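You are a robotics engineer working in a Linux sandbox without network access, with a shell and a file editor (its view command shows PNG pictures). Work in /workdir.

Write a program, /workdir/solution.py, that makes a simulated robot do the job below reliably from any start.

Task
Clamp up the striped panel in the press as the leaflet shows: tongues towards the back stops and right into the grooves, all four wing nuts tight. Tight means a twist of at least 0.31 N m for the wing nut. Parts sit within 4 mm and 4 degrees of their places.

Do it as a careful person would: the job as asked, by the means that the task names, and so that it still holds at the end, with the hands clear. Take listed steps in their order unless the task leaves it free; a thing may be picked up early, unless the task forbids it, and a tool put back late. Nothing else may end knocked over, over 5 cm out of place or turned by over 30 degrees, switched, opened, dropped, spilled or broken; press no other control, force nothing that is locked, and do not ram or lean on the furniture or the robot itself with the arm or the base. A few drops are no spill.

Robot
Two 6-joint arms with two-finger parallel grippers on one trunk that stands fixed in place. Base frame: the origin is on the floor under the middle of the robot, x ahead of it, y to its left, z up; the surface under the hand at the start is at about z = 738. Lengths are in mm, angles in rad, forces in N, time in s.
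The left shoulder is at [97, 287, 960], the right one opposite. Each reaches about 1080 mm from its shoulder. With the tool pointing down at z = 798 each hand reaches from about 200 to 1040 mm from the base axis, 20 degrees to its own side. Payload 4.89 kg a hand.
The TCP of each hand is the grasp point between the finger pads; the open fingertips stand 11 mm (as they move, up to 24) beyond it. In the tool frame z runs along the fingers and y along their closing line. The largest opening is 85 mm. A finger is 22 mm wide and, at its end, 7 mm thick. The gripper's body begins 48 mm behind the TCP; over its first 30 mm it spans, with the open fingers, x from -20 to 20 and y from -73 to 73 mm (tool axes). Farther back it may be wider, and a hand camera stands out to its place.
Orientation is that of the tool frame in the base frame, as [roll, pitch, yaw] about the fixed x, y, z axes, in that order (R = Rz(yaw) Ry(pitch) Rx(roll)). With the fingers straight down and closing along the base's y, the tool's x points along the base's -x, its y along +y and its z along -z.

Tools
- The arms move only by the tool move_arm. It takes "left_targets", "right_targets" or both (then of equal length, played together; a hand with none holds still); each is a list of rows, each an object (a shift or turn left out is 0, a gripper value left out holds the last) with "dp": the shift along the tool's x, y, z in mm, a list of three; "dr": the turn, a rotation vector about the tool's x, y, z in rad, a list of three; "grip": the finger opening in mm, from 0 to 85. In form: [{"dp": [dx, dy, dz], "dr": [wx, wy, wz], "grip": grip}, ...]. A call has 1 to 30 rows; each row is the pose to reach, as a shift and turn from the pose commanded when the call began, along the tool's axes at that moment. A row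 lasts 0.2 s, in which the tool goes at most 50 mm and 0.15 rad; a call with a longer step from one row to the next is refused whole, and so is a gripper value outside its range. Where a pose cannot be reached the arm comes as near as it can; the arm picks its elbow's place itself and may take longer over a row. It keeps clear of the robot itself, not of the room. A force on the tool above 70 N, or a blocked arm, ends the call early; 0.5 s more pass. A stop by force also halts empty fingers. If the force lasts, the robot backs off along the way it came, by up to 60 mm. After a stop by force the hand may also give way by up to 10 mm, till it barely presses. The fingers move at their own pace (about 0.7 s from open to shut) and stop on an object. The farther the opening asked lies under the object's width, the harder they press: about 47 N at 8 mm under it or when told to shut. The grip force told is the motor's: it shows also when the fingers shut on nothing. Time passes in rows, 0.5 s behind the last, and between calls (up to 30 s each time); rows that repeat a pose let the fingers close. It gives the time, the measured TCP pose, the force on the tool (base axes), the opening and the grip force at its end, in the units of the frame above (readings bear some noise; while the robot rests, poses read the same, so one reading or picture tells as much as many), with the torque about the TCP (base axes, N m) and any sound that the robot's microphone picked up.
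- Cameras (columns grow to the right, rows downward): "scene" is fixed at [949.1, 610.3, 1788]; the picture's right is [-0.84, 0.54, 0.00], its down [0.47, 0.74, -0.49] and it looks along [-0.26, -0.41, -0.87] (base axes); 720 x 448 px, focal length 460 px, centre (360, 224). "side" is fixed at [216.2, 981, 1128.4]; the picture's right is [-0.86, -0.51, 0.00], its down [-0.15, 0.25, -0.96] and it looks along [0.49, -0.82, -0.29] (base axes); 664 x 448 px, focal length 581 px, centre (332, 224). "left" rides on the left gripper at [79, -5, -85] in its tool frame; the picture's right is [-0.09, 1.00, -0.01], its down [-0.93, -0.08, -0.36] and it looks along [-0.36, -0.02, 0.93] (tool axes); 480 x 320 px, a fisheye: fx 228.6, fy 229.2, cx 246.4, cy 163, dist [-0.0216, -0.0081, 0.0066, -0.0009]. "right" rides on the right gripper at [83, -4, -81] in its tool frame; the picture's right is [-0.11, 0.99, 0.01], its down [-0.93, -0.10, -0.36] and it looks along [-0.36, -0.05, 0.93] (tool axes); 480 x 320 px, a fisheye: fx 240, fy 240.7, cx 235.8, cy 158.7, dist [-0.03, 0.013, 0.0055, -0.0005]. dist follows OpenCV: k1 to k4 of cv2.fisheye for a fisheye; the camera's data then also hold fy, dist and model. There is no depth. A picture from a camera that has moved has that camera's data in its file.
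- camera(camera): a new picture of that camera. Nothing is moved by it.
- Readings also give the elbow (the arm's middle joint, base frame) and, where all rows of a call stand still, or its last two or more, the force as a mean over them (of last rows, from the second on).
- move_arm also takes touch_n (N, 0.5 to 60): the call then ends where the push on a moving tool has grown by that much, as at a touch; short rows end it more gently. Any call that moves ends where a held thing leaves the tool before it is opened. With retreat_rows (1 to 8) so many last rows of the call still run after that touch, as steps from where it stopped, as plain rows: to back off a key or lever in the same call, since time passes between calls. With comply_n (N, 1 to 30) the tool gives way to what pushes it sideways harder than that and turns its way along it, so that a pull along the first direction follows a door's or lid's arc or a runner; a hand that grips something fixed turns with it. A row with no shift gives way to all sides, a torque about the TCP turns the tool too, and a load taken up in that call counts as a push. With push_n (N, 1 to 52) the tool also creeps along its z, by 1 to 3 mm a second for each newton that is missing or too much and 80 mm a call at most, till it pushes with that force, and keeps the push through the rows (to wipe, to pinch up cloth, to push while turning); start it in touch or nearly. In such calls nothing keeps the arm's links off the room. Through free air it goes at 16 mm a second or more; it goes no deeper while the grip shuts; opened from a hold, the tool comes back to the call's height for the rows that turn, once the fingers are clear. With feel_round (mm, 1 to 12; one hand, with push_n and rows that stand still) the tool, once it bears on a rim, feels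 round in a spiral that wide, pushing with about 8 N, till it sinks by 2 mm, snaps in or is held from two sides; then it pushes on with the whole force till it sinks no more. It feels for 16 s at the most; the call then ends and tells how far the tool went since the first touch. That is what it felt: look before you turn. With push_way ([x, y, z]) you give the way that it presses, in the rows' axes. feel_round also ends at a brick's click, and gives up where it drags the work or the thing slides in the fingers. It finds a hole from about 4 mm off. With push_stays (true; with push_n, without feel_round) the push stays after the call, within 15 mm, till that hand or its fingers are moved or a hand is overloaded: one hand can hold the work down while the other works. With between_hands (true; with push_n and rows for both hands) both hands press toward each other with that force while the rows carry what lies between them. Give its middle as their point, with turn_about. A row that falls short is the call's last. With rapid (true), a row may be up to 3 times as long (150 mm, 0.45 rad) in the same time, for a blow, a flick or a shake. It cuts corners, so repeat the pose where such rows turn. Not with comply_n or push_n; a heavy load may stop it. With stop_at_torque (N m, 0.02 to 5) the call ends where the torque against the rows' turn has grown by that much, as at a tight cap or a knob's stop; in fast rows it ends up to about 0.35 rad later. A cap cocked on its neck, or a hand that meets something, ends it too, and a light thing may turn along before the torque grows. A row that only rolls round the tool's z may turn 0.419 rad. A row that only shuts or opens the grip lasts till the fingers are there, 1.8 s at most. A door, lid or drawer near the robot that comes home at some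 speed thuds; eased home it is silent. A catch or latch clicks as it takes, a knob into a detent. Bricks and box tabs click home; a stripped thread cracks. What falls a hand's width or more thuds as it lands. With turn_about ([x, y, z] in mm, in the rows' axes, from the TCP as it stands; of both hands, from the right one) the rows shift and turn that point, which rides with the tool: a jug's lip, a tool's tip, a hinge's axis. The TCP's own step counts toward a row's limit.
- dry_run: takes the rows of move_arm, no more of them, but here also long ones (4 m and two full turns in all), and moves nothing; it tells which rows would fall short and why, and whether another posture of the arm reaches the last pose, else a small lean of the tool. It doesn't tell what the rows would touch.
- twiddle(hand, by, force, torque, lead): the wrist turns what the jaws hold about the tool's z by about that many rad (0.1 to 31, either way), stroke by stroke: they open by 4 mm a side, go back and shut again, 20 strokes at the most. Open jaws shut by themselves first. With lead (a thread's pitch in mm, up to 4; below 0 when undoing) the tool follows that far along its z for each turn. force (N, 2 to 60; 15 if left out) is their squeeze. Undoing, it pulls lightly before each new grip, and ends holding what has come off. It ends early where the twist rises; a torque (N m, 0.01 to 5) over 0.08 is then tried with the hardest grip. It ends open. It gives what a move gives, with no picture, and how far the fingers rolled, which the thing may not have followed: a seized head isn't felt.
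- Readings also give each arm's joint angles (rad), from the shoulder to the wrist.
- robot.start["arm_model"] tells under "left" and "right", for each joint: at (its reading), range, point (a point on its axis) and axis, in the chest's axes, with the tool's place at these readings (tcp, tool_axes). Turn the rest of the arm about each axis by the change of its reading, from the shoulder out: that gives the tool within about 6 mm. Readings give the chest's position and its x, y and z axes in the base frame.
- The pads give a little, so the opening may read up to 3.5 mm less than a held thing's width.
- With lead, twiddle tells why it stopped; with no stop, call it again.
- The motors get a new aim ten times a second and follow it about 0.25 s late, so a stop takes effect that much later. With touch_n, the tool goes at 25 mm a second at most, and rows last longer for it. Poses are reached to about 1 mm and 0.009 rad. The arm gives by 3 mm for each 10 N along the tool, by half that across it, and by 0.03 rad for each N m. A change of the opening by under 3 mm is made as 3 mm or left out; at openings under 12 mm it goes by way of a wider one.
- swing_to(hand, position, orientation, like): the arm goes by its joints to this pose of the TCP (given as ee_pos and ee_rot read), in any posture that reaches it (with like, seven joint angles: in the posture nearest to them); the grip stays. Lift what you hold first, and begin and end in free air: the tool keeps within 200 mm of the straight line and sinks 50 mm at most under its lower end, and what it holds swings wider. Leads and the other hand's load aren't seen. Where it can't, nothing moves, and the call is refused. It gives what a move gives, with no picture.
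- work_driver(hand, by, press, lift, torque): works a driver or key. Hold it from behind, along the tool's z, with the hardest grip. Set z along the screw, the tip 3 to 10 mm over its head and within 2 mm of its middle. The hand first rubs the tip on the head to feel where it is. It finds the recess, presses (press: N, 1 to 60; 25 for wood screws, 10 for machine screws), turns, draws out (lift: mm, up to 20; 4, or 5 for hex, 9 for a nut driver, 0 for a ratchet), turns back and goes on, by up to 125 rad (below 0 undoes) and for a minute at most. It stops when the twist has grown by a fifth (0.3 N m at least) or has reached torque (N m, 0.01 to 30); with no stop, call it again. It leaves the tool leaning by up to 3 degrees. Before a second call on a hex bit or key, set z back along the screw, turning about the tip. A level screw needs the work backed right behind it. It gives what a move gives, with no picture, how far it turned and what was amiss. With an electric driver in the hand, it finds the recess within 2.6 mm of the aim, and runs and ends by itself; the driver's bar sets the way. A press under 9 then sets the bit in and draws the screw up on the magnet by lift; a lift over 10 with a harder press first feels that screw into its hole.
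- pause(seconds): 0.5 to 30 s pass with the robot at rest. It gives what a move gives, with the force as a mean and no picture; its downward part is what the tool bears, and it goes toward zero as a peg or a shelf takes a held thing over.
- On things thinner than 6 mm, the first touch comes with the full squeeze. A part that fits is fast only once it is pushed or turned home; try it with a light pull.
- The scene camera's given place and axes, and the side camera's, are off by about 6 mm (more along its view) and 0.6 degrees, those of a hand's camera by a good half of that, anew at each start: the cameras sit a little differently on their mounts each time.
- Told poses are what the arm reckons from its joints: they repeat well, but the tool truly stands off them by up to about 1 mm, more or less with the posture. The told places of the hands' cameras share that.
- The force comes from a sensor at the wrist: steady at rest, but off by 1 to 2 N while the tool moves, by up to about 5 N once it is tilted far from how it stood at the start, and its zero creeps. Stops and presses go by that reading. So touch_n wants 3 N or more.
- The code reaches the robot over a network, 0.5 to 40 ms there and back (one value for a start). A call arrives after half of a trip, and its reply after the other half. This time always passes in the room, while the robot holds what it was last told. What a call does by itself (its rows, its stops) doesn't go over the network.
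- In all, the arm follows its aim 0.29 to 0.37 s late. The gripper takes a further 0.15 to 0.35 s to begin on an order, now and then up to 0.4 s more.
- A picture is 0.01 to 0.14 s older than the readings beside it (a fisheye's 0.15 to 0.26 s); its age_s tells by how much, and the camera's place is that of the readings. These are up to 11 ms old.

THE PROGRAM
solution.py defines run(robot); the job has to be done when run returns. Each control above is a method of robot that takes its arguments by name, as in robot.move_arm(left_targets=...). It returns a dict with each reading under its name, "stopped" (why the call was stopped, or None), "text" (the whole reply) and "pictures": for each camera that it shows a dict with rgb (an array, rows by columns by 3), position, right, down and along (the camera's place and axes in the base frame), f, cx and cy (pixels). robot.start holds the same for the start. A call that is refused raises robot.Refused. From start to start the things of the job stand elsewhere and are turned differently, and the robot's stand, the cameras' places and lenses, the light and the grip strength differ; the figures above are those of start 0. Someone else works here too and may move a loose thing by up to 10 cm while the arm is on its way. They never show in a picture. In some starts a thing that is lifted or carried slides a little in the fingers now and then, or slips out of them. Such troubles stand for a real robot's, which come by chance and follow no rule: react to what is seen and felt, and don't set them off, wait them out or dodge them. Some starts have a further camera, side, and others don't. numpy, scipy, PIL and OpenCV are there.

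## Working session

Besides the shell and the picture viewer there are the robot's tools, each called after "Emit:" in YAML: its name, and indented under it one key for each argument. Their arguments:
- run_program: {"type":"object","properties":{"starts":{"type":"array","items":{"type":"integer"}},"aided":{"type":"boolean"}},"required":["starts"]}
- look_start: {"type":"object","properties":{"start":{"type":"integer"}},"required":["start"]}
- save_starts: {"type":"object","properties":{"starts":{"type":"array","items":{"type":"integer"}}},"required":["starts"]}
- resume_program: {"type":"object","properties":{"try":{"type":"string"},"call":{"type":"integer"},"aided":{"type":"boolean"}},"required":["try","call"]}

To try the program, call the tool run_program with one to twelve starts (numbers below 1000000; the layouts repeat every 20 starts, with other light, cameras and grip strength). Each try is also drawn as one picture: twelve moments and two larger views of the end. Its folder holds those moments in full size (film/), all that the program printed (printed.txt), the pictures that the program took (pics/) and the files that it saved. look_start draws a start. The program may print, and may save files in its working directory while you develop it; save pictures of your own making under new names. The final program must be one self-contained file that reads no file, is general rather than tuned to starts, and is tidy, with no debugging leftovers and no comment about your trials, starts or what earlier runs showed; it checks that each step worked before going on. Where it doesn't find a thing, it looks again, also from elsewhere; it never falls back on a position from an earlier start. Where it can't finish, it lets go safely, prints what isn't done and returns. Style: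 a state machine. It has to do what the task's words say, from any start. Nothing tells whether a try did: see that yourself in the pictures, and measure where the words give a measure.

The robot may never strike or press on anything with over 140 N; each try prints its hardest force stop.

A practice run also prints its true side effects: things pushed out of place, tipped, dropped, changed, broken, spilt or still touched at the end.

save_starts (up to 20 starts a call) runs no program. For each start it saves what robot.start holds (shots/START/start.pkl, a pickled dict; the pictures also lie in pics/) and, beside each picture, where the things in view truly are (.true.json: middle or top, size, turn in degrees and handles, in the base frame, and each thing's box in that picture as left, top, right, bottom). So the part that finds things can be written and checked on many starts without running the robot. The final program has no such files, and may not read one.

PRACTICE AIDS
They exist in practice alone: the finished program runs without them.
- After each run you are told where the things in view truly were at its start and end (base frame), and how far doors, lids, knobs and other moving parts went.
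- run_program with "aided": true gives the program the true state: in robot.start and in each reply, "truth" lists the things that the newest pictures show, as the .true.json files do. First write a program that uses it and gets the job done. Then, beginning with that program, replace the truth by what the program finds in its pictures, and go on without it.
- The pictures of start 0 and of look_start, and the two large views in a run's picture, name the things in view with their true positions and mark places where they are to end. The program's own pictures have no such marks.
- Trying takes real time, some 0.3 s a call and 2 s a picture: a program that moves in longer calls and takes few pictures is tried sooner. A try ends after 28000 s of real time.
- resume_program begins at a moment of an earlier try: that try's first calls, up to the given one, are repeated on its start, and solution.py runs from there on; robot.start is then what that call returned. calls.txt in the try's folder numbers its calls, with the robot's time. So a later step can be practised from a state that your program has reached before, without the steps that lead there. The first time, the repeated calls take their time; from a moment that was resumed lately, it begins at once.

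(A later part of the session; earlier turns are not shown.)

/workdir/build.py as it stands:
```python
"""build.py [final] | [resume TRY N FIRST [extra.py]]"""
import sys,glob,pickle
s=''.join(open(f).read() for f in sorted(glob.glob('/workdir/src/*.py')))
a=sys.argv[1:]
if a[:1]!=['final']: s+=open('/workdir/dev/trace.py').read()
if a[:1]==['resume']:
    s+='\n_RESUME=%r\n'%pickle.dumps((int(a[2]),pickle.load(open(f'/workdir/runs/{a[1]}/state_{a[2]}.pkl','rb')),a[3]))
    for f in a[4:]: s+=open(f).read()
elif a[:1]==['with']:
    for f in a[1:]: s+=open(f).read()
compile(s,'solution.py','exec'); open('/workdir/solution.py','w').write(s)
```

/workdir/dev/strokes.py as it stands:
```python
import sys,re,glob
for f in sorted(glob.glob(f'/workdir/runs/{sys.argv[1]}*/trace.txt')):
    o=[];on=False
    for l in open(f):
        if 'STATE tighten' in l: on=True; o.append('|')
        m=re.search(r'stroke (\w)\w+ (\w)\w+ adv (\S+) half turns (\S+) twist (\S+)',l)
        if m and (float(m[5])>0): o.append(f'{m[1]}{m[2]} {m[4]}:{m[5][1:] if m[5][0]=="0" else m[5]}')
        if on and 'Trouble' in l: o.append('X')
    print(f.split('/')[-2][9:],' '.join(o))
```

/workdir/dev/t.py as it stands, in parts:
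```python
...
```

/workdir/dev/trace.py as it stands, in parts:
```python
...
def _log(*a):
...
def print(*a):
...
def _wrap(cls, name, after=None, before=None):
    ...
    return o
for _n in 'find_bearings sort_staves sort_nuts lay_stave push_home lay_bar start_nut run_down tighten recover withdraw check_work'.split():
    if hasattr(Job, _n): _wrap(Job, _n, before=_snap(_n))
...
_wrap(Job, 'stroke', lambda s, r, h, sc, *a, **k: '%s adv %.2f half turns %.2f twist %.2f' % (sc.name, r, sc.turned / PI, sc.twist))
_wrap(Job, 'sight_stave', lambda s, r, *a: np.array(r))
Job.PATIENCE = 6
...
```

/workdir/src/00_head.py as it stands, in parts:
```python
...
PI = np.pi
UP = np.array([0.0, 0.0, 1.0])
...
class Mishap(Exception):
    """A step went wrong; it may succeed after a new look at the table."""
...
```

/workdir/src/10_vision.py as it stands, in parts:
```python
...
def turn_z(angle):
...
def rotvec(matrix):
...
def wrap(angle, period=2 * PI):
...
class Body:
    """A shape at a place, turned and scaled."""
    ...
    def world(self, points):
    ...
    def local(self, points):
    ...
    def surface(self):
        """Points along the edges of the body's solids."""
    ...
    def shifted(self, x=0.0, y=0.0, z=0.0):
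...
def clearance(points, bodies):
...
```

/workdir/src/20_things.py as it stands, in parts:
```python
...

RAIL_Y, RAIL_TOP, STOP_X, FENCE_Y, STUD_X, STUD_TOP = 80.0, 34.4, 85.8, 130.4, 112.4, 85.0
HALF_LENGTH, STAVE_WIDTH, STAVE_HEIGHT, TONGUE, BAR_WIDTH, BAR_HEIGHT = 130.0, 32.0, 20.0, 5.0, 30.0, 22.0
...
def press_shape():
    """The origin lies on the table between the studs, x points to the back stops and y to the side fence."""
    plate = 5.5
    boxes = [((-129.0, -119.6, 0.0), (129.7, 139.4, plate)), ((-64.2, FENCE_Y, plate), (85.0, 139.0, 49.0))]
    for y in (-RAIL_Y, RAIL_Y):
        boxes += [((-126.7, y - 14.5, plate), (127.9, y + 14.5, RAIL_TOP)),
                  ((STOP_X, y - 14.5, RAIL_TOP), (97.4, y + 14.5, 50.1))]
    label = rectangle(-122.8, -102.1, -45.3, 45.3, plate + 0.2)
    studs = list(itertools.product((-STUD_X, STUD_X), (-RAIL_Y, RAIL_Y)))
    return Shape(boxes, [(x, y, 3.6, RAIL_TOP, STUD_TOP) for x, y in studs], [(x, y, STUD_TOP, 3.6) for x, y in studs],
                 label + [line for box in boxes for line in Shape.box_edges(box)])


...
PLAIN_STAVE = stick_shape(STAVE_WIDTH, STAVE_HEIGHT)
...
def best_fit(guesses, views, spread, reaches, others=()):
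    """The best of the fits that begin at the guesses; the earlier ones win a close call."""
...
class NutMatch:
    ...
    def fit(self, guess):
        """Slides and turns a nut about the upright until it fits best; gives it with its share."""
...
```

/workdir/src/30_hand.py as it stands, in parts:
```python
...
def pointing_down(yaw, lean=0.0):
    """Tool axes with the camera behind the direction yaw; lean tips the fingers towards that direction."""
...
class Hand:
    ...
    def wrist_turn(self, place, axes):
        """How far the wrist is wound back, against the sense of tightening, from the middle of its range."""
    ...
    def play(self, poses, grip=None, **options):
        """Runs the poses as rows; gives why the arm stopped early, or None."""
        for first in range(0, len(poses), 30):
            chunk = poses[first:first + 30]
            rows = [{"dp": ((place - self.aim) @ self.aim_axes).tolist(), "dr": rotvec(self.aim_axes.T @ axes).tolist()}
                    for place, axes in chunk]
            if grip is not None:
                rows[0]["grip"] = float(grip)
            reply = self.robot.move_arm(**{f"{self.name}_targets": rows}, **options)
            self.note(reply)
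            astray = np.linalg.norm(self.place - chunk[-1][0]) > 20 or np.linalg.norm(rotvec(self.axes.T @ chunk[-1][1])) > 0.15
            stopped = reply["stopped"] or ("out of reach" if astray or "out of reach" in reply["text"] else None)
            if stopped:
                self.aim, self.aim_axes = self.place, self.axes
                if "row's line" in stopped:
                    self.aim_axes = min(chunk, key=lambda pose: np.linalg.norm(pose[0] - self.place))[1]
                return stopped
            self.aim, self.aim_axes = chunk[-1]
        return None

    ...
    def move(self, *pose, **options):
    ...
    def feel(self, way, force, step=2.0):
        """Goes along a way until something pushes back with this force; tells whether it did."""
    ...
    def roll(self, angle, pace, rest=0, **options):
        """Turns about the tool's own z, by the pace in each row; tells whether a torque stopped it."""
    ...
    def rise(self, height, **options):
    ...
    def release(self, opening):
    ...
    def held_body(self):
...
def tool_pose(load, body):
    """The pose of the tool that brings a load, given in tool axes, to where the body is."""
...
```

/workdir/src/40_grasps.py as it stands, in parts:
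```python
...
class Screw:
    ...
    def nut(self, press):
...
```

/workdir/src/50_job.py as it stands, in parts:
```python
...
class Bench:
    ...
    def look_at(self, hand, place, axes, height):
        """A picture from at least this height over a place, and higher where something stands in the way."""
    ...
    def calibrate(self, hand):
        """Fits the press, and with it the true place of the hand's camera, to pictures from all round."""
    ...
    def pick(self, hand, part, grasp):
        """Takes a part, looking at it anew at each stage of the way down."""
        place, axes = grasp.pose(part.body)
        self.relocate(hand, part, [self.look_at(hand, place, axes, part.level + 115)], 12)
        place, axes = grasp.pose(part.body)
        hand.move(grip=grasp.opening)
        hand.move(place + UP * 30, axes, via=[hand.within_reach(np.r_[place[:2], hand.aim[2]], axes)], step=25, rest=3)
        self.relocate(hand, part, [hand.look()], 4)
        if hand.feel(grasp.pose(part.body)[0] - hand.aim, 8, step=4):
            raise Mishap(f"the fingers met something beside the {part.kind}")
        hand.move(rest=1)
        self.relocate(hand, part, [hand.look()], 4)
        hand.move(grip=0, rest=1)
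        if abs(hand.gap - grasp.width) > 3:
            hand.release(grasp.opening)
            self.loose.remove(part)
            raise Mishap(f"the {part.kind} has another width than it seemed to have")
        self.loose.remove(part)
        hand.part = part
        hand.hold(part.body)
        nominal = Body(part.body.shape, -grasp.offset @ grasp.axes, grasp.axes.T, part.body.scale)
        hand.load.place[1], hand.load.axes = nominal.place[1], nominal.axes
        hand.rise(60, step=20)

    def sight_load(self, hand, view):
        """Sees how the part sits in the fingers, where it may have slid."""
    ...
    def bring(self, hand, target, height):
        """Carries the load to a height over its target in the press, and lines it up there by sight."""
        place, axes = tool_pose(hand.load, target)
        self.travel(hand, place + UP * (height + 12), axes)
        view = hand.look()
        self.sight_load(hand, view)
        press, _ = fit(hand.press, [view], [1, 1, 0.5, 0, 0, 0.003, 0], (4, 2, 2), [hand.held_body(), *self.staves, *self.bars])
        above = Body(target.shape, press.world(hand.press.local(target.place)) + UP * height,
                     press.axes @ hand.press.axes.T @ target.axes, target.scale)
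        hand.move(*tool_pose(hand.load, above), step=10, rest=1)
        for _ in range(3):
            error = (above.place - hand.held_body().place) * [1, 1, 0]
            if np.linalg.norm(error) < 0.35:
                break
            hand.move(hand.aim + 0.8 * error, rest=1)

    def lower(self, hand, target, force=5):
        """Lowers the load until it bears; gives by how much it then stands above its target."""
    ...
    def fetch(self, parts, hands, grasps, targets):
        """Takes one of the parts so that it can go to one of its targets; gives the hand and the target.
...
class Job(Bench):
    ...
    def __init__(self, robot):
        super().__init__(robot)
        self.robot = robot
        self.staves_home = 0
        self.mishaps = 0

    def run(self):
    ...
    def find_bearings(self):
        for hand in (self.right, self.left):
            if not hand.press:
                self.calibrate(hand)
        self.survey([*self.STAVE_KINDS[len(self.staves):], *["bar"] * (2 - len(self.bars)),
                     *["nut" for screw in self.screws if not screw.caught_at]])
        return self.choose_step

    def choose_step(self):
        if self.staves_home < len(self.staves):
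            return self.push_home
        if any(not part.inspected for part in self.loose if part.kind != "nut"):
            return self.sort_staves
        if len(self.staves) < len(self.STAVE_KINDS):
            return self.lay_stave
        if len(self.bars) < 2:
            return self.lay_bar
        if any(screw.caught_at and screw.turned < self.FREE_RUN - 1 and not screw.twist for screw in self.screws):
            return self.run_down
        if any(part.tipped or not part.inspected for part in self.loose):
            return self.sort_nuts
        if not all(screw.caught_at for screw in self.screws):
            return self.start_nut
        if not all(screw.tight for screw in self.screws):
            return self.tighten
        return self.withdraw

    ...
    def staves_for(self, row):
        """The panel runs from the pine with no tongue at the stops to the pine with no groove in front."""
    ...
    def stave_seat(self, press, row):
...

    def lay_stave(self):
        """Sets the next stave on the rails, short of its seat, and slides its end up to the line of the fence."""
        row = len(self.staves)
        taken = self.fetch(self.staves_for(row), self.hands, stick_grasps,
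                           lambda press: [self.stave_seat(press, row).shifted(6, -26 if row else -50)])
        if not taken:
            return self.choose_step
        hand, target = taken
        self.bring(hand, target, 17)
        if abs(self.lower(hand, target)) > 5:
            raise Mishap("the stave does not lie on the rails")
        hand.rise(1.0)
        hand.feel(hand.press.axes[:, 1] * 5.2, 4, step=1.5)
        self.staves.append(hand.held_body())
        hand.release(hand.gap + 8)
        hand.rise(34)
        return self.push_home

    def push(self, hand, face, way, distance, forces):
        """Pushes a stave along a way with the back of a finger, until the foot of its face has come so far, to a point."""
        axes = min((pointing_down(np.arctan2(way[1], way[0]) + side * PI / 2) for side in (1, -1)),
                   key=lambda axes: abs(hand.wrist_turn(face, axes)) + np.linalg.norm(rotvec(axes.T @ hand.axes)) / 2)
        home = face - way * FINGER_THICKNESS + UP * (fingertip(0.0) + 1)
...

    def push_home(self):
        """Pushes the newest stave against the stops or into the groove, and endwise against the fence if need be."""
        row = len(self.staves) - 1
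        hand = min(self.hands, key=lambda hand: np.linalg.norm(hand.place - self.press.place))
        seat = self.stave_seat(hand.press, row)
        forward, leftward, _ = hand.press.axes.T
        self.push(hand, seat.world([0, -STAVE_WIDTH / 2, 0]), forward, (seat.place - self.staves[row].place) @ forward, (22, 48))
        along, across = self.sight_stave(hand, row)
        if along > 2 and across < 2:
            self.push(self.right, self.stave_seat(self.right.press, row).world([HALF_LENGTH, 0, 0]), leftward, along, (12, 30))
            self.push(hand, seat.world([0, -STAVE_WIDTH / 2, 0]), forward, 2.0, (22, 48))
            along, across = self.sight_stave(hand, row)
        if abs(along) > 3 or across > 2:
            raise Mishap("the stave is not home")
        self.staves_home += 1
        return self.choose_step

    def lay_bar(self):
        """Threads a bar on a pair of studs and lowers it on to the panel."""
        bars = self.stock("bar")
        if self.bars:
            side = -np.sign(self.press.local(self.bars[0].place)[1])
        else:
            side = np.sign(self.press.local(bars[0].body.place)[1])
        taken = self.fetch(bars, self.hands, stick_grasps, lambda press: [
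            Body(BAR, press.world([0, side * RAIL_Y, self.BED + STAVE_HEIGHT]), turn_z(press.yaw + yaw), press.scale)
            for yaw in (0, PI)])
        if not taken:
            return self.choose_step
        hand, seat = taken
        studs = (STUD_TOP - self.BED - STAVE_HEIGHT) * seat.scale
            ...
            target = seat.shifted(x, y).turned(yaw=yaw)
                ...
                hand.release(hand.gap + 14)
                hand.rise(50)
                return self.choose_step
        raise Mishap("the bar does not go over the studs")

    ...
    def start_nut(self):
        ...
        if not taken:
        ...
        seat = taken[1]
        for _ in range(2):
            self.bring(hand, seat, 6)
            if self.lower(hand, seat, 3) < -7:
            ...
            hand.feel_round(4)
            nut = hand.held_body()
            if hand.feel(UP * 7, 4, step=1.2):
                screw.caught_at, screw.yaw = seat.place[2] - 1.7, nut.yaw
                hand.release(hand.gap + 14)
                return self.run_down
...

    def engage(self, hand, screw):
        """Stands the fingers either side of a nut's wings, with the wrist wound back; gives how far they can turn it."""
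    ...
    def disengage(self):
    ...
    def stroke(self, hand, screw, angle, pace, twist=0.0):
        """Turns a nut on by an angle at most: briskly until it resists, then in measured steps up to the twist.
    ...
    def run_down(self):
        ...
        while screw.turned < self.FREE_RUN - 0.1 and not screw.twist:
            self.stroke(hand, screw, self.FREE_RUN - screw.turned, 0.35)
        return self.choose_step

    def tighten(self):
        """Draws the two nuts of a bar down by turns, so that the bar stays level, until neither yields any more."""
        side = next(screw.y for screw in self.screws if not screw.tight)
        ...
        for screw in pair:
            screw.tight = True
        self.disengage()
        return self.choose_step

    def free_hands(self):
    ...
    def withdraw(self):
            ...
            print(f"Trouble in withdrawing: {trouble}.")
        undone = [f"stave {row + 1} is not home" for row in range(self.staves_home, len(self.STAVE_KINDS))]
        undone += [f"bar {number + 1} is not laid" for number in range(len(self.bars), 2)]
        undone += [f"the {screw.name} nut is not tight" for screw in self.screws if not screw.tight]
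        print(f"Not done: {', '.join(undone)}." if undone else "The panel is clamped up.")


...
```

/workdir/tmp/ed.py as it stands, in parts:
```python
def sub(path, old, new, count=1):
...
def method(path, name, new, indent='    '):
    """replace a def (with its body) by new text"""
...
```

View /workdir/tmp/v1.png

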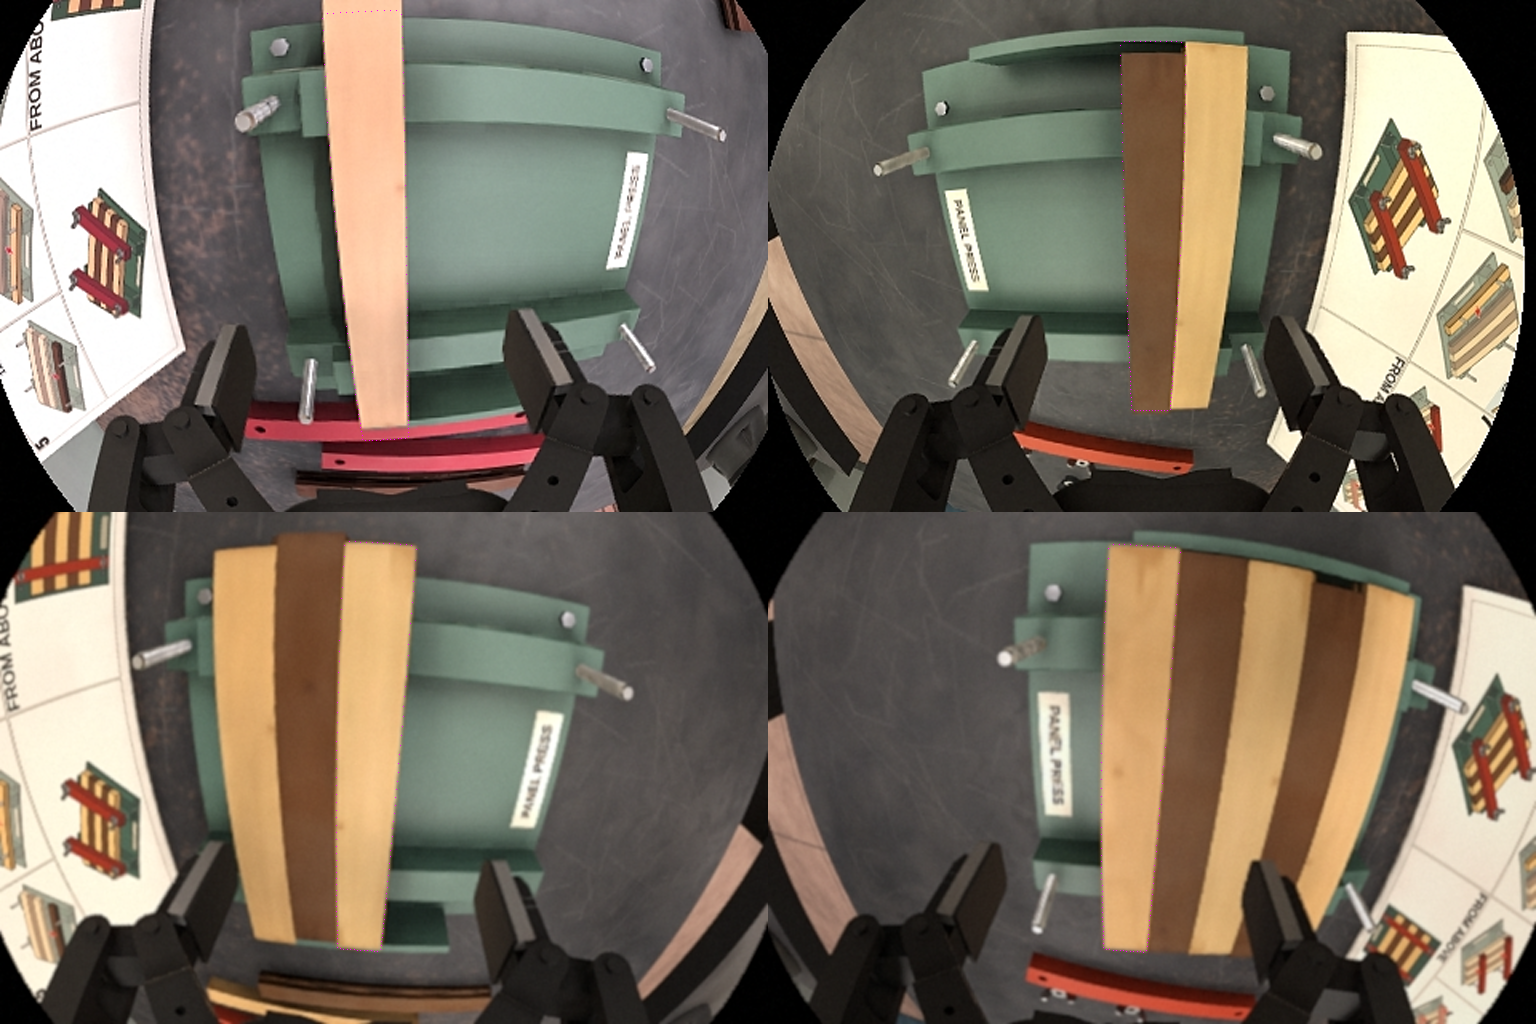

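```bash
cd /workdir && python3 dev/t.py 020_start90 459 484 | cut -c1-210; cat dev/tries.py | head -30; python3 dev/tries.py 020 | cut -c1-220
```

```text
459 . l 4 {stop_at_torque: 0.23666666666666664} [115.15 82.9 114.27] F [-0.2 1. -1.3] Tz 0.04 gap 24.3 
459 stroke back left adv 0.98 half turns 7.00 twist 0.00
459 STATE start_nut
459 best_grasp nut right [0. 0. 26.06] [0. 0. -1.] play 12.0 room 4.0
460 . l 18 [-328.63 470.21 351.67] F [0.4 -0.8 -0.9] Tz 0.0 gap 24.0 
461 . r 16 [52.09 -324.31 116.57] F [0.2 0. 0.9] Tz 0.02 gap 85.1 
462 best_fit [48.98 -328.35 0.86] 49.7 sup 0.98 moved [-0.25 0.43 0. ]
463 . r 1 [52.09 -324.31 116.57] F [0.2 0.2 1.1] Tz 0.02 gap 31.4 
464 . r 7 [51.9 -326.36 58.87] F [0.1 0.3 1. ] Tz -0.01 gap 31.4 
465 best_fit [48.66 -328.7 0.86] 51.0 sup 0.84 moved [0.32 -0.86 0. ]
466 . r 8 {touch_n: 8} [51.43 -326.63 29.17] F [0.4 0.1 1.4] Tz -0.02 gap 31.4 
467 . r 2 [51.42 -326.53 29.27] F [0.6 0.4 1.3] Tz -0.01 gap 31.4 
468 best_fit [48.41 -328.85 0.86] 50.9 sup 0.83 moved [-0.25 0.14 0. ]
469 . r 2 [51.22 -326.56 28.27] F [0.4 0.2 1.2] Tz 0.0 gap 19.5 
470 . r 3 [51.1 -326.48 88.77] F [-0.3 0.2 1. ] Tz -0.04 gap 19.5 
471 . r 15 [-112.74 86.12 132.57] F [-0.1 -0.1 1.1] Tz -0.02 gap 19.5 
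472 best_fit [-114.92 84.26 104.73] 30.3 sup 0.82 moved [0.56 -0.07 -0.43]
472 sight_load nut None [3.22 0.05 27.4 ] slid [-0.14 0.05 -0. ] mrad [2. 2. 0.]
473 . r 3 [-113.53 86. 120.07] F [0.1 0.2 0.8] Tz 0.0 gap 19.5 
474 . r 2 [-112.28 85.08 120.07] F [0. 0.2 0.5] Tz -0.01 gap 19.5 
475 . r 7 {touch_n: 3} [-112.59 85.13 116.17] F [-0.4 0.5 -3.3] Tz -0.02 gap 19.5 STOP 4 : the force on the tool changed by as much as was asked; the commanded pose now l
475 lower 0.74
476 . r 2 {push_n: 6, feel_round: 4, push_way: [0.0016131051591032697, -0.0015166178157375208, 0.9999975488780691]} [-112.63 84.72 116.17] F [0. 0.2 1.9] Tz -0.01 gap 19.5 the right tool went si
477 . r 6 {touch_n: 4} [-112.73 84.71 123.17] F [-0.1 0. 0.6] Tz -0.01 gap 19.5 
478 . r 5 [-111.56 84.98 133.67] F [-0.2 0. 0.6] Tz -0.02 gap 19.5 
479 best_fit [-116.32 81.41 107.81] 29.6 sup 0.71 moved [-2.62 0.02 1.49]
479 sight_load nut None [4.04 -0. 27.41] slid [0.82 -0.05 0. ] mrad [-2. -37. 5.]
480 . r 3 [-111.41 86.02 120.37] F [0. 0.4 1.1] Tz -0.01 gap 19.5 
481 . r 7 {touch_n: 3} [-111.58 85.79 116.17] F [0.7 1. -1.9] Tz 0.0 gap 19.2 STOP 4 : the force on the tool changed by as much as was asked; the commanded pose now l
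481 lower 0.87
482 . r 2 {push_n: 6, feel_round: 4, push_way: [-0.03497073271112103, 2.6339868283980715e-05, 0.9993883365138191]} [-111.81 85.35 116.37] F [1.6 1.5 1.2] Tz -0.01 gap 19.2 the right tool went si
483 . r 6 {touch_n: 4} [-111.91 85.33 122.97] F [0. 0.1 0.4] Tz 0.0 gap 19.2 
483 PRINT Trouble: the nut does not take the thread.
483 STATE recover
484 . r 4 {touch_n: 12} [-112.11 85.31 135.17] F [0.1 0.3 0. ] Tz -0.02 gap 19.2 
import sys,re,glob
for f in sorted(glob.glob(f'/workdir/runs/{sys.argv[1]}*/trace.txt')):
    o=[];st=None
    for l in open(f):
        if m:=re.search(r'STATE (\w+)',l):
            st=m[1]
            if st in('lay_bar','start_nut'): o.append('|'+st[-3])
        if st in('lay_bar','start_nut'):
            if m:=re.search(r'sight_load \w+ \w+ \[\s*(\S+)',l): x=float(m[1])
            if m:=re.search(r'\. (\w) \d+ .*?\[\s*(\S+)\s+(\S+)\s+([\d.]+)',l): h,px=m[1],float(m[2])
            if m:=re.search(r'lower (\S+)',l): o.append('aside' if px<-150 else f'{h}{float(m[1]):.1f}'+(f'(x{x:.1f})' if st=='start_nut' else ''))
    print(f.split('/')[-2][9:],' '.join(o))Traceback (most recent call last):
  File "/workdir/dev/tries.py", line 10, in <module>
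    if m:=re.search(r'\. (\w) \d+ .*?\[\s*(\S+)\s+(\S+)\s+([\d.]+)',l): h,px=m[1],float(m[2])
                                                                                  ~~~~~^^^^^^
ValueError: could not convert string to float: '0.025832398755141053,'
```

```bash
cd /workdir && grep -h "feel_round" runs/020_*/trace.txt | sed 's/.*gap [0-9.]* //' | sed 's/[0-9.]\+/N/g' | sort | uniq -c; grep -h "feel_round" runs/020_start90/trace.txt | sed 's/.*gap [0-9.]* //'; sed -n '476p;482p' runs/020_start90/calls.txt | cut -c1-400
cat > dev/tries.py <<'E'
import sys,re,glob
for f in sorted(glob.glob(f'/workdir/runs/{sys.argv[1]}*/trace.txt')):
    o=[];st=None
    for l in open(f):
        l=re.sub(r", 'push_way': \[.*?\]",'',l)
        if m:=re.search(r'STATE (\w+)',l):
            st=m[1]
            if st in('lay_bar','start_nut'): o.append('|'+st[-3])
        if st in('lay_bar','start_nut'):
            if m:=re.search(r'sight_load \w+ \w+ \[\s*(\S+)',l): x=float(m[1])
            if m:=re.search(r'\. (\w) \d+ .*?\[\s*(\S+)\s+(\S+)\s+([\d.]+).*gap (\S+)',l):
                p=[float(v) for v in m.groups()[1:]]
                if 'feel_round' in l: o[-1]+='(%.1f,%.1f,%.1f)'%tuple(a-b for a,b in zip(p[:3],q))
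                h,q=m[1],p
            if m:=re.search(r'lower (\S+)',l): o.append('aside' if q[0]<-150 else f'{h}{float(m[1]):.1f}'+('W' if q[3]>36 else ''))
    print(f.split('/')[-2][9:],' '.join(o).replace('|n aside ','').replace('|b aside ',''))
E
python3 dev/tries.py 020 | cut -c1-260
```

```text
      2 the left tool went since the first touch: [-N, N, -N]
      4 the left tool went since the first touch: [-N, N, N] stopped in row N (left hand): it sank and bears again, or is held from two sides; the commanded pose is now th
      2 the left tool went since the first touch: [N, N, N] stopped in row N (left hand): it sank and bears again, or is held from two sides; the commanded pose is now th
      4 the right tool went since the first touch: [-N, -N, -N]
      1 the right tool went since the first touch: [-N, -N, -N] stopped in row N (right hand): it sank and bears again, or is held from two sides; the commanded pose is now t
      3 the right tool went since the first touch: [-N, -N, N]
     11 the right tool went since the first touch: [-N, -N, N] stopped in row N (right hand): it sank and bears again, or is held from two sides; the commanded pose is now t
      3 the right tool went since the first touch: [-N, N, N] stopped in row N (right hand): it sank and bears again, or is held from two sides; the commanded pose is now t
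      1 the right tool went since the first touch: [N, -N, N]
      2 the right tool went since the first touch: [N, N, -N]
      1 the right tool went since the first touch: [N, N, -N] stopped in row N (right hand): it sank and bears again, or is held from two sides; the commanded pose is now t
      1 the right tool went since the first touch: [N, N, N]
      6 the right tool went since the first touch: [N, N, N] stopped in row N (right hand): it sank and bears again, or is held from two sides; the commanded pose is now t
the left tool went since the first touch: [-0.7, 0.5, 0.2] stopped in row 2 (left hand): it sank and bears again, or is held from two sides; the commanded pose is now th
the left tool went since the first touch: [-0.9, 0.5, -0.5]
the right tool went since the first touch: [-0.5, -0.5, 0.0] stopped in row 2 (right hand): it sank and bears again, or is held from two sides; the commanded pose is now t
the right tool went since the first touch: [-0.5, -0.4, 0.2] stopped in row 2 (right hand): it sank and bears again, or is held from two sides; the commanded pose is now t
the left tool went since the first touch: [-0.5, 0.3, -0.3]
the right tool went since the first touch: [-0.3, -0.1, 0.0] stopped in row 2 (right hand): it sank and bears again, or is held from two sides; the commanded pose is now t
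the right tool went since the first touch: [0.3, 0.3, -1.2]
476 895.1 s move_arm
482 906.7 s move_arm
62 |b l0.9 |b l0.8 |n l-1.3(-0.1,-0.0,0.0) |n r-1.1(0.8,-0.4,0.2) |n r-1.3(-0.6,-0.3,0.1) |n r-0.3(-0.4,-0.0,-1.1)
90 |b l0.2 |b l14.2 l13.4 l13.4 l13.7 l13.1 l12.6 l12.6 l25.1 |b l11.7 l-1.4 |n l0.7(-0.6,0.1,0.0) l0.7(-1.2,0.2,-0.6) |n r0.7(-0.0,-0.4,0.0) r0.9(-0.2,-0.4,0.2) |n l0.6(-0.5,0.2,-0.3) |n r0.7(-0.3,-0.0,0.0) |n r1.9(0.3,0.3,-1.5)
91 |b r26.6 r0.2 |b r0.3 |n r0.3(-0.3,-0.2,0.0) |n r0.4(-0.2,-0.1,0.0) |n r-4.1(3.7,1.6,-0.1) |n r0.5(-0.6,-0.2,-0.1)
92 |b l0.2 |b l0.1 |n l-0.6(-0.1,0.0,0.0) |n r-1.1(-0.1,0.0,0.0) |n r-1.1(0.1,0.2,-0.1) |n r-1.2(0.0,0.0,0.0)
93 |b r0.1 |b r14.0 r13.8 r12.8 r-0.1 |n |n l-1.2(-0.1,0.0,0.1) |n r-1.6(-0.2,0.0,0.0) |n r0.8(-0.3,-0.1,-1.9) r-1.2(0.0,0.0,0.0) |n r-1.4(-0.1,0.0,0.0)
94 |b r0.7 |b r0.3 |n r-1.1(-0.2,-0.1,0.0) |n r-1.4(-0.1,-0.1,-0.1) |n r-1.2(-0.1,-0.0,0.0) |n r-1.0(-0.2,-0.0,-0.1)
95 |b l13.4 l13.5 l31.5 l13.0 l13.5 l13.3 l13.1 l13.3 |b l13.6 l13.9 l13.3 l13.9 l31.5 l13.5 l13.5 l13.6 |b l12.9 l13.1 l30.5 l13.3 l30.9 l13.0 l12.9 l23.8 |b l13.1 l13.0 l13.1 l13.1 l31.4 l12.9 l13.1 l30.2 |b l13.4 l13.8 l29.7 l13.5 l13.6 l13.4 l13.6 l13.6 |b
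96 |b l0.1 |b l0.1 |n r0.8(-0.1,-0.0,0.0) |n r1.5(-0.6,-0.4,-0.8) r0.7(-0.4,-0.4,-0.1) |n r0.4(-0.1,-0.1,0.0) |n r1.6(1.0,0.5,-1.0)
97 
98 |b l0.0 |b l-0.3 |n l0.7(-0.2,-0.0,0.0) |n |n r1.1(-0.2,-0.2,0.0) |n r1.3(-0.5,-0.2,-0.1) |n r0.5(0.1,0.0,0.0)
99 |b r-0.0 |b l0.7 |n l-0.8(0.0,0.0,0.0) |n r-0.8(-0.1,-0.1,0.0) |n r-0.7(-0.2,0.0,0.0) |n r0.8(0.4,-0.1,-1.5)
```

```bash
cd /workdir/tmp && cat > e4.py <<'E'
from ed import *
sub(H,'''            astray = np.linalg.norm(self.place - chunk[-1][0]) > 20 or np.linalg.norm(rotvec(self.axes.T @ chunk[-1][1])) > 0.15
            stopped = reply["stopped"] or ("out of reach" if astray or "out of reach" in reply["text"] else None)
''','''            short = np.linalg.norm(self.place - chunk[-1][0]) + 100 * np.linalg.norm(rotvec(self.axes.T @ chunk[-1][1]))
            stopped = reply["stopped"] or ("out of reach" if short > (5 if "out of reach" in reply["text"] else 60) else None)
''')
sub(J,'''        hand.rise(60, step=20)

''','''        self.lift(hand)

    def lift(self, hand):
        """Lifts the load, after drawing it out from under the panel's overhang if it lies there."""
        column = hand.held_body().surface()[:, None] + np.outer((15, 30, 45, 60), UP)
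        draws = np.outer(np.arange(0, 200, 4), -self.press.axes[:, 1])
        draw = next(draw for draw in draws if clearance(column + draw, self.staves) > 5)
        if draw.any():
            hand.move(hand.aim + draw + UP * 2, step=4, rest=1)
        hand.rise(60, step=20)

''')
sub(J,"        self.staves_home = 0\n        self.mishaps = 0\n",'''        self.misfits = []  # how far each stave on the rails is from the fence, and from its seat
        self.mishaps = 0

    @property
    def staves_home(self):
        limit = 3.0 if self.bars else 2.0
        return sum(-3.0 < along < limit and across < limit for along, across in self.misfits)
''')
sub(J,'''                self.calibrate(hand)
''','''                self.calibrate(hand)
        if self.staves:
            self.check_panel()
''')
sub(J,"        if self.staves_home < len(self.staves):\n","        if self.staves_home < len(self.staves) and not any(screw.twist for screw in self.screws):\n")
method(J,'lay_stave','''
    def lay_stave(self):
        """Sets the next stave on the rails, short of its seat, and slides it up to the fence if that reaches so far."""
        row = len(self.staves)
        short = 26 if row else 50
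        taken = self.fetch(self.staves_for(row), self.hands, stick_grasps,
                           lambda press: [self.stave_seat(press, row).shifted(8, -short)])
        if not taken:
            return self.choose_step
        hand, target = taken
        self.bring(hand, target, 17)
        if abs(self.lower(hand, target)) > 5:
            raise Mishap("the stave does not lie on the rails")
        if self.press.local(target.place)[0] > FENCE_END:
            hand.rise(1.0)
            hand.feel(hand.press.axes[:, 1] * 15, 4, step=1.5)
        self.staves.append(hand.held_body())
        self.misfits.append((0.0, short))
        hand.release(hand.gap + 8)
        hand.rise(34)
        return self.push_home
''')
method(J,'sight_stave','''
    def hand_at_press(self):
        return min(self.hands, key=lambda hand: np.linalg.norm(hand.place - self.press.place))

    def check_panel(self):
        """Sees from above how the staves lie on the rails, and whether the bars are on their studs."""
        hand = self.hand_at_press()
        views = [self.look_at(hand, hand.press.world([6, -25, 0]), pointing_down(hand.press.yaw + PI / 2), 185)]
        spread = [5, 5, 0, 0, 0, 0.03, 0]
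        for bar in self.bars:
            seen, support = fit(bar, views, spread, (4, 2, 2), [hand.press])
            if support < 0.5 or np.linalg.norm(seen.place - bar.place) > 4:
                self.bars.remove(bar)
                raise Mishap("a bar is off its studs")
        others = [hand.press, *self.bars]
        for row in range(len(self.staves)):
            seat = self.stave_seat(hand.press, row)
            guesses = [Body(PLAIN_STAVE, seat.world([along, -across, 0]), seat.axes, seat.scale)
                       for across in (0, 5, 10, 15, 20, 25) for along in (0, 4, 8, 12, 17)]
            stave, support = best_fit(guesses, views, spread, (4, 2, 2), others)
            if support < 0.5:
                raise Mishap("a stave cannot be made out on the rails")
            along, across, _ = seat.local(stave.place)
            self.staves[row], self.misfits[row] = stave, (along, abs(across) + HALF_LENGTH * abs(wrap(stave.yaw - seat.yaw)))
''')
method(J,'push_home','''
    def push_home(self):
        """Pushes the staves into one another and against the stops, and endwise against the fence where need be."""
        forward, leftward, _ = self.press.axes.T
        for _ in range(3):
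            for row, (along, across) in enumerate(self.misfits):
                if along > 2 and across < 6:
                    end = self.stave_seat(self.right.press, row).world([HALF_LENGTH, 0, 0])
                    self.push(self.right, end, leftward, along, (12, 30))
            hand = self.hand_at_press()
            edge = self.stave_seat(hand.press, len(self.staves) - 1).world([0, -STAVE_WIDTH / 2, 0])
            self.push(hand, edge, forward, self.misfits[-1][1] + 2, (22, 48))
            self.check_panel()
            if self.staves_home == len(self.staves):
                return self.choose_step
        raise Mishap("the staves do not go home")
''')
sub(J,'''                hand.rise(50)
''','''                hand.rise(50)
                self.check_panel()
''')
sub(J,'''        for _ in range(2):
            self.bring(hand, seat, 6)''','''        for _ in range(3):
            self.bring(hand, seat, 6)''')
sub(J,'''            nut = hand.held_body()
''','''            nut = hand.held_body()
            nut.axes = turn_z(-0.5) @ nut.axes
            hand.move(*tool_pose(hand.load, nut), roll=0.08, rest=1)
''')
sub(J,'''            self.stroke(hand, screw, self.FREE_RUN - screw.turned, 0.35)
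''','''            self.stroke(hand, screw, self.FREE_RUN - screw.turned, 0.35)
        self.disengage()
        if all(screw.caught_at for screw in self.screws):
            self.check_panel()
''')
sub(J,'''            screw.tight = True
        self.disengage()
''','''            screw.tight = True
        self.disengage()
        self.check_panel()
''')
sub(J,'''        undone = [f"stave {row + 1} is not home" for row in range(self.staves_home, len(self.STAVE_KINDS))]
        undone += [f"bar {number + 1} is not laid" for number in range(len(self.bars), 2)]
        undone += [f"the {screw.name} nut is not tight" for screw in self.screws if not screw.tight]
''','''        counts = (("staves are home", self.staves_home, len(self.STAVE_KINDS)), ("bars are laid", len(self.bars), 2),
                  ("nuts are tight", sum(screw.tight for screw in self.screws), len(self.screws)))
        undone = [f"only {done} of {total} {what}" for what, done, total in counts if done < total]
''')
sub(T,"RAIL_Y, RAIL_TOP, STOP_X, FENCE_Y, STUD_X, STUD_TOP = 80.0, 34.4, 85.8, 130.4, 112.4, 85.0","RAIL_Y, RAIL_TOP, STOP_X, FENCE_Y, FENCE_END, STUD_X, STUD_TOP = 80.0, 34.4, 85.8, 130.4, -64.2, 112.4, 85.0")
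sub(T,"((-64.2, FENCE_Y, plate)","((FENCE_END, FENCE_Y, plate)")
D='/workdir/dev/trace.py'
sub(D,"_wrap(Job, 'sight_stave', lambda s, r, *a: np.array(r))","_wrap(Job, 'check_panel', lambda s, r, *a: np.round(s.misfits, 1).tolist())")
E
python3 e4.py; cd ..; python3 build.py; cat > dev/judge.py <<'E'
"""judge.py: paste 'truly, at the end' lines on stdin"""
E
python3 dev/strokes.py 020 | cut -c1-200 | head -24
```

```text
62 | bl 9.63:.12 fl 9.28:.12 fl 9.51:.28 bl 9.66:.50 fl 9.79:.53 bl 9.66:.57 fl 9.80:.55 bl 9.66:.62 | fr 9.28:.12 br 9.08:.12 fr 9.30:.38 br 9.24:.32 fr 9.30:.57 br 9.33:.55 fr 9.31:.77 br 9.34:.56
90 | bl 12.53:.12 fl 12.22:.12 fl 12.40:.29 bl 12.57:.35 fl 12.81:.54 bl 12.58:.54 fl 12.83:.60 bl 12.58:.67 | fr 12.29:.12 br 12.52:.12 fr 12.33:.33 br 12.55:.26 fr 12.41:1.08 br 12.63:1.21 fr 12.41:
91 | fl 11.66:.12 bl 11.92:.12 fl 11.91:.26 bl 11.94:.67 fl 12.25:.55 bl 11.98:.96 fl 12.39:.56 bl 11.99:.75 fl 12.40:.54 bl 12.00:.74 | fr 11.60:.12 br 11.33:.12 fr 11.62:.34 br 11.78:.28 fr 11.63:.7
92 | bl 10.61:.12 fl 10.27:.12 fl 10.47:.26 bl 10.65:.38 fl 10.86:.52 bl 10.66:.92 fl 10.88:.57 bl 10.66:.78 | br 10.27:.12 fr 10.32:.12 fr 10.54:.30 br 10.28:.41 fr 10.88:.55 br 10.29:.55 fr 10.89:.5
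93 | bl 9.46:.12 fl 9.25:.12 fl 9.49:.27 bl 9.47:.46 fl 9.81:.54 bl 9.49:.82 fl 9.82:.55 bl 9.50:.77 | br 9.25:.12 fr 9.27:.12 fr 9.35:.45 br 9.30:.28 fr 9.35:.52 br 9.35:.74 fr 9.35:1.18 br 9.35:.54
94 | bl 9.64:.12 fl 9.34:.12 fl 9.62:.26 bl 9.67:.36 fl 10.05:1.28 bl 9.68:.71 fl 10.05:.82 bl 9.69:.88 | fr 9.34:.12 br 9.34:.12 fr 9.36:.39 br 9.56:.29 fr 9.37:.62 br 9.75:.58 fr 9.38:.66 br 9.83:.8
95 
96 | bl 12.45:.12 fl 11.99:.12 fl 12.04:.26 bl 12.51:.28 fl 12.18:.61 bl 12.71:.81 fl 12.18:.75 bl 12.74:.91 X | fr 12.48:.12 br 11.88:.12 fr 12.51:.32 br 12.16:.37 fr 12.53:.60 br 12.26:.56 fr 12.54:
97 
98 | bl 13.29:.12 fl 12.99:.12 fl 13.15:.29 bl 13.31:.26 fl 13.37:.52 bl 13.32:.65 fl 13.38:.55 bl 13.33:.71 | br 13.12:.12 fr 13.08:.12 fr 13.24:.26 br 13.14:.34 fr 13.45:.56 br 13.15:.70 fr 13.46:.5
99 | bl 10.37:.12 fl 10.16:.12 fl 10.36:.28 bl 10.39:.55 fl 10.70:.54 bl 10.45:.70 fl 10.75:.55 bl 10.46:.71 fl 10.77:.60 bl 10.46:.69 | br 10.37:.12 fr 10.16:.12 fr 10.37:.27 br 10.39:.40 fr 10.76:.5
```

```bash
cd /workdir && grep "STATE tighten" runs/020_start92/trace.txt; cat > tmp/x3.py <<'E'

def _truth_yaw(job, hand, screw):
    T = job.robot.camera(camera=hand.name).get('truth') or []
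    top = screw.top(job.press)
    n = [t for t in T if t['name'] == 'wing nut' and np.linalg.norm(np.subtract(t['centre'], top)[:2]) < 15]
    b = [t for t in T if 'bar' in t['name'] and abs(job.press.local(t['centre'])[1] - screw.y) < 20]
    return (n[0]['yaw'], n[0]['foot_top_z'][0]) if n else None, (b[0]['foot_top_z'], b[0]['tilt']) if b else None
def _profile(job, hand, screw, limit, most=8):
    for _ in range(most):
        job.stroke(hand, screw, PI, 0.1)
        if screw.twist: break
    _log('MARK first resistance', screw.name, round(screw.turned / PI, 2), _truth_yaw(job, hand, screw))
    room = job.engage(hand, screw); zero = hand.torque[2]; start = hand.aim_axes
    hand.roll(0.5, 0.3); t = 0
    while True:
        hand.roll(0.1, 0.13, rest=2)
        a = hand.wrist_turn(hand.place, start) - hand.wrist_turn(hand.place, hand.axes) - job.BACKLASH
        t = hand.torque[2] - zero
        _log('MARK', screw.name, '%.2f T %.2f gap %.1f' % ((screw.turned + a) / PI, t, hand.gap), _truth_yaw(job, hand, screw)[0])
        if t > limit or a > room - 0.2: break
    screw.turned += a; screw.yaw -= a
    return zero
def _undo(job, hand, screw, zero, steps):
    # wind the wrist forward, then turn back
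    hand.release(58); w = hand.wrist_turn(hand.aim, hand.aim_axes)
    hand.roll(-0.68 + (PI if w + 0.68 - PI > -2.9 else 0), 0.4); hand.move(grip=24, rest=1)
    start = hand.aim_axes; zero = hand.torque[2]; hand.roll(-0.5, 0.3)
    for k in range(steps):
        hand.roll(-0.08 if k < 9 else -0.3, 0.31, rest=2)
        a = hand.wrist_turn(hand.place, start) - hand.wrist_turn(hand.place, hand.axes) + job.BACKLASH
        _log('MARK undo', '%.2f T %.2f gap %.1f' % ((screw.turned + a) / PI, hand.torque[2] - zero, hand.gap), _truth_yaw(job, hand, screw)[0])
        if hand.wrist_turn(hand.aim, hand.aim_axes) > 2.6: break
    screw.turned += a; screw.yaw -= a; screw.twist = 0
def exp(job):
    hand = job.left; bl, fl = job.screws[:2]
    z = _profile(job, hand, fl, 0.8)
    _undo(job, hand, fl, z, 14)
    _profile(job, hand, bl, 0.8)
    z = _profile(job, hand, fl, 1.2)
    _undo(job, hand, fl, z, 12)
    return job.withdraw
E
N=$(grep "STATE tighten" runs/020_start92/trace.txt | head -1 | awk '{print $1}'); python3 build.py resume 020_start92 $N exp tmp/x3.py; echo $N
```

```text
 585 1059.2 STATE tighten
 724 1349.6 STATE tighten
585
```

Emit:
resume_program:
  try: "020_start92"
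  call: 585
  aided: true

```text
start 92: the program ran to its end; ended at 1348 s after 254 calls; force stops 0; side effects: pp nut2 is still touched; picture: runs/021_start92/film.png
truly, at the start (base frame, mm): grooved pine stave middle [565.0, 374.0, 758.0], turned -166.0 degrees; walnut stave middle [606.0, 525.0, 758.0], turned -5.0 degrees; middle pine stave middle [693.0, 297.0, 758.0], turned 5.0 degrees; walnut stave middle [550.0, -130.0, 758.0], turned 174.0 degrees; tongued pine stave middle [696.0, -58.0, 758.0], turned -172.0 degrees; red clamp bar middle [673.0, 458.0, 759.0], turned 179.0 degrees; red clamp bar middle [555.0, 631.0, 759.0], turned -173.0 degrees; wing nut middle [508.0, -231.0, 760.0], turned -41.0 degrees; wing nut middle [584.0, -218.0, 760.0], turned 21.0 degrees; wing nut middle [562.0, -310.0, 760.0], turned -109.0 degrees; wing nut middle [626.0, -292.0, 760.0], turned 9.0 degrees
truly, at the end (base frame, mm): grooved pine stave middle [724.0, 103.0, 795.0], turned -89.0 degrees; walnut stave middle [627.0, 101.0, 795.0], turned -89.0 degrees; middle pine stave middle [660.0, 101.0, 795.0], turned -89.0 degrees; walnut stave middle [693.0, 102.0, 795.0], turned -89.0 degrees; tongued pine stave middle [594.0, 100.0, 795.0], turned -89.0 degrees; red clamp bar middle [650.0, 184.0, 817.0], turned -179.0 degrees; red clamp bar middle [653.0, 20.0, 817.0], turned -178.0 degrees; wing nut middle [767.0, 187.0, 840.0], turned -87.0 degrees; wing nut middle [534.0, 182.0, 840.0], turned -29.0 degrees; wing nut middle [770.0, 22.0, 842.0], turned 22.0 degrees; wing nut middle [538.0, 17.0, 842.0], turned -147.0 degrees
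Traceback (most recent call last):
  File "solution.py", line 1727, in run
    job.run()
    ~~~~~~~^^
  File "solution.py", line 1292, in run
    state = state()
  File "solution.py", line 1654, in g
    if before: before(self, *a, **k)
               ~~~~~~^^^^^^^^^^^^^^^
  File "solution.py", line 1665, in f
    try: pickle.dump(_pack(j), open('state_%d.pkl' % _G['n'], 'wb'))
         ~~~~~~~~~~~^^^^^^^^^^^^^^^^^^^^^^^^^^^^^^^^^^^^^^^^^^^^^^^^
_pickle.PicklingError: Can't pickle <class '<run_path>.Job'>: import of module '<run_path>' failed
```

```bash
cd /workdir && ls runs | tail -1; grep "MARK\|Error\|PRINT" runs/021_start92/trace.txt | cut -c18-110 | sed 's/front left/fl/;s/back left/bl/' | paste - - 
```

```text
021_start92
first resistance fl 11.0 ((-141.0, 828.0), ([805.0, 831.0], 1))	fl 10.98 T 0.01 gap 24.0 (-141.0, 828.0)
fl 11.01 T 0.01 gap 24.0 (-141.0, 828.0)	fl 11.04 T 0.12 gap 24.5 (-143.0, 828.0)
fl 11.07 T 0.16 gap 24.8 (-149.0, 828.0)	fl 11.10 T 0.19 gap 24.8 (-154.0, 828.0)
fl 11.14 T 0.20 gap 24.8 (-160.0, 828.0)	fl 11.17 T 0.26 gap 25.2 (-165.0, 828.0)
fl 11.20 T 0.29 gap 25.2 (-170.0, 828.0)	fl 11.23 T 0.38 gap 25.2 (-176.0, 828.0)
fl 11.26 T 0.41 gap 25.2 (178.0, 828.0)	fl 11.29 T 0.44 gap 25.5 (173.0, 828.0)
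fl 11.32 T 0.63 gap 25.5 (168.0, 828.0)	fl 11.35 T 0.68 gap 25.5 (163.0, 828.0)
fl 11.38 T 0.80 gap 25.5 (157.0, 828.0)	fl 11.41 T 0.89 gap 25.5 (152.0, 828.0)
undo 11.45 T 0.00 gap 23.5 (151.0, 828.0)	undo 11.42 T 0.01 gap 23.5 (151.0, 828.0)
undo 11.39 T 0.01 gap 23.5 (151.0, 828.0)	undo 11.37 T -0.10 gap 24.5 (151.0, 828.0)
undo 11.35 T -0.54 gap 25.2 (153.0, 828.0)	undo 11.32 T -0.58 gap 25.2 (157.0, 828.0)
undo 11.30 T -0.50 gap 25.2 (162.0, 828.0)	undo 11.27 T -0.49 gap 25.5 (167.0, 828.0)
undo 11.25 T -0.45 gap 25.5 (171.0, 828.0)	undo 11.15 T -0.24 gap 25.2 (-171.0, 828.0)
undo 11.05 T -0.16 gap 25.2 (-153.0, 828.0)	undo 10.96 T -0.10 gap 24.8 (-135.0, 828.0)
undo 10.86 T -0.04 gap 24.0 (-117.0, 828.0)	undo 10.76 T -0.02 gap 24.0 (-99.0, 828.0)
first resistance bl 9.36 ((109.0, 829.0), ([805.0, 829.0], 0))	bl 9.33 T 0.04 gap 24.0 (109.0, 829.0)
bl 9.36 T 0.07 gap 24.5 (109.0, 829.0)	bl 9.39 T 0.12 gap 24.5 (104.0, 829.0)
bl 9.42 T 0.13 gap 24.5 (98.0, 829.0)	bl 9.45 T 0.12 gap 24.5 (93.0, 829.0)
bl 9.49 T 0.13 gap 24.5 (87.0, 829.0)	bl 9.52 T 0.14 gap 24.5 (81.0, 829.0)
bl 9.55 T 0.14 gap 24.5 (76.0, 829.0)	bl 9.58 T 0.14 gap 24.5 (70.0, 829.0)
bl 9.61 T 0.15 gap 24.8 (64.0, 829.0)	bl 9.64 T 0.14 gap 24.5 (59.0, 829.0)
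bl 9.68 T 0.15 gap 24.8 (53.0, 829.0)	bl 9.71 T 0.14 gap 24.8 (47.0, 829.0)
bl 9.74 T 0.17 gap 24.8 (42.0, 829.0)	bl 9.77 T 0.19 gap 24.8 (36.0, 829.0)
bl 9.80 T 0.19 gap 24.8 (30.0, 829.0)	bl 9.84 T 0.18 gap 25.2 (25.0, 829.0)
bl 9.87 T 0.20 gap 25.2 (19.0, 829.0)	bl 9.90 T 0.20 gap 25.2 (14.0, 829.0)
bl 9.93 T 0.20 gap 25.2 (8.0, 829.0)	bl 9.96 T 0.24 gap 25.2 (2.0, 829.0)
bl 10.00 T 0.24 gap 25.2 (-4.0, 829.0)	bl 10.03 T 0.24 gap 25.2 (-9.0, 829.0)
bl 10.06 T 0.25 gap 25.2 (-15.0, 829.0)	bl 10.09 T 0.27 gap 25.2 (-21.0, 829.0)
bl 10.12 T 0.26 gap 25.2 (-26.0, 829.0)	bl 10.15 T 0.28 gap 25.2 (-32.0, 828.0)
bl 10.18 T 0.31 gap 25.5 (-37.0, 828.0)	bl 10.22 T 0.30 gap 25.5 (-43.0, 828.0)
bl 10.25 T 0.32 gap 25.5 (-49.0, 828.0)	bl 10.28 T 0.32 gap 25.5 (-54.0, 828.0)
bl 10.31 T 0.34 gap 25.5 (-60.0, 828.0)	bl 10.34 T 0.35 gap 25.5 (-65.0, 828.0)
bl 10.38 T 0.39 gap 25.5 (-71.0, 828.0)	bl 10.41 T 0.39 gap 25.5 (-77.0, 828.0)
bl 10.44 T 0.43 gap 25.5 (-83.0, 828.0)	bl 10.47 T 0.42 gap 26.8 (-87.0, 828.0)
bl 10.49 T 1.85 gap 28.5 (-87.0, 828.0)	first resistance fl 10.8 ((-100.0, 828.0), ([806.0, 828.0], 0))
fl 10.78 T 0.01 gap 23.5 (-100.0, 828.0)	fl 10.80 T 0.44 gap 24.8 (-100.0, 828.0)
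fl 10.82 T 1.49 gap 26.0 (-102.0, 828.0)	undo 10.86 T 0.00 gap 24.0 (-102.0, 828.0)
undo 10.83 T -0.01 gap 24.0 (-102.0, 828.0)	undo 10.81 T -0.02 gap 24.0 (-102.0, 828.0)
undo 10.78 T -0.01 gap 24.0 (-102.0, 828.0)	undo 10.76 T -0.51 gap 25.2 (-102.0, 828.0)
undo 10.74 T -1.22 gap 26.0 (-100.0, 828.0)	undo 10.71 T -0.92 gap 26.0 (-94.0, 828.0)
undo 10.69 T -1.14 gap 26.0 (-90.0, 828.0)	undo 10.66 T -1.08 gap 26.0 (-86.0, 828.0)
undo 10.57 T -0.72 gap 25.5 (-67.0, 828.0)	undo 10.46 T 0.00 gap 33.2 (-31.0, 828.0)
undo 10.37 T -0.08 gap 24.5 (-29.0, 828.0)	rror: Can't pickle <class '<run_path>.Job'>: import of module '<run_path>' failed
```

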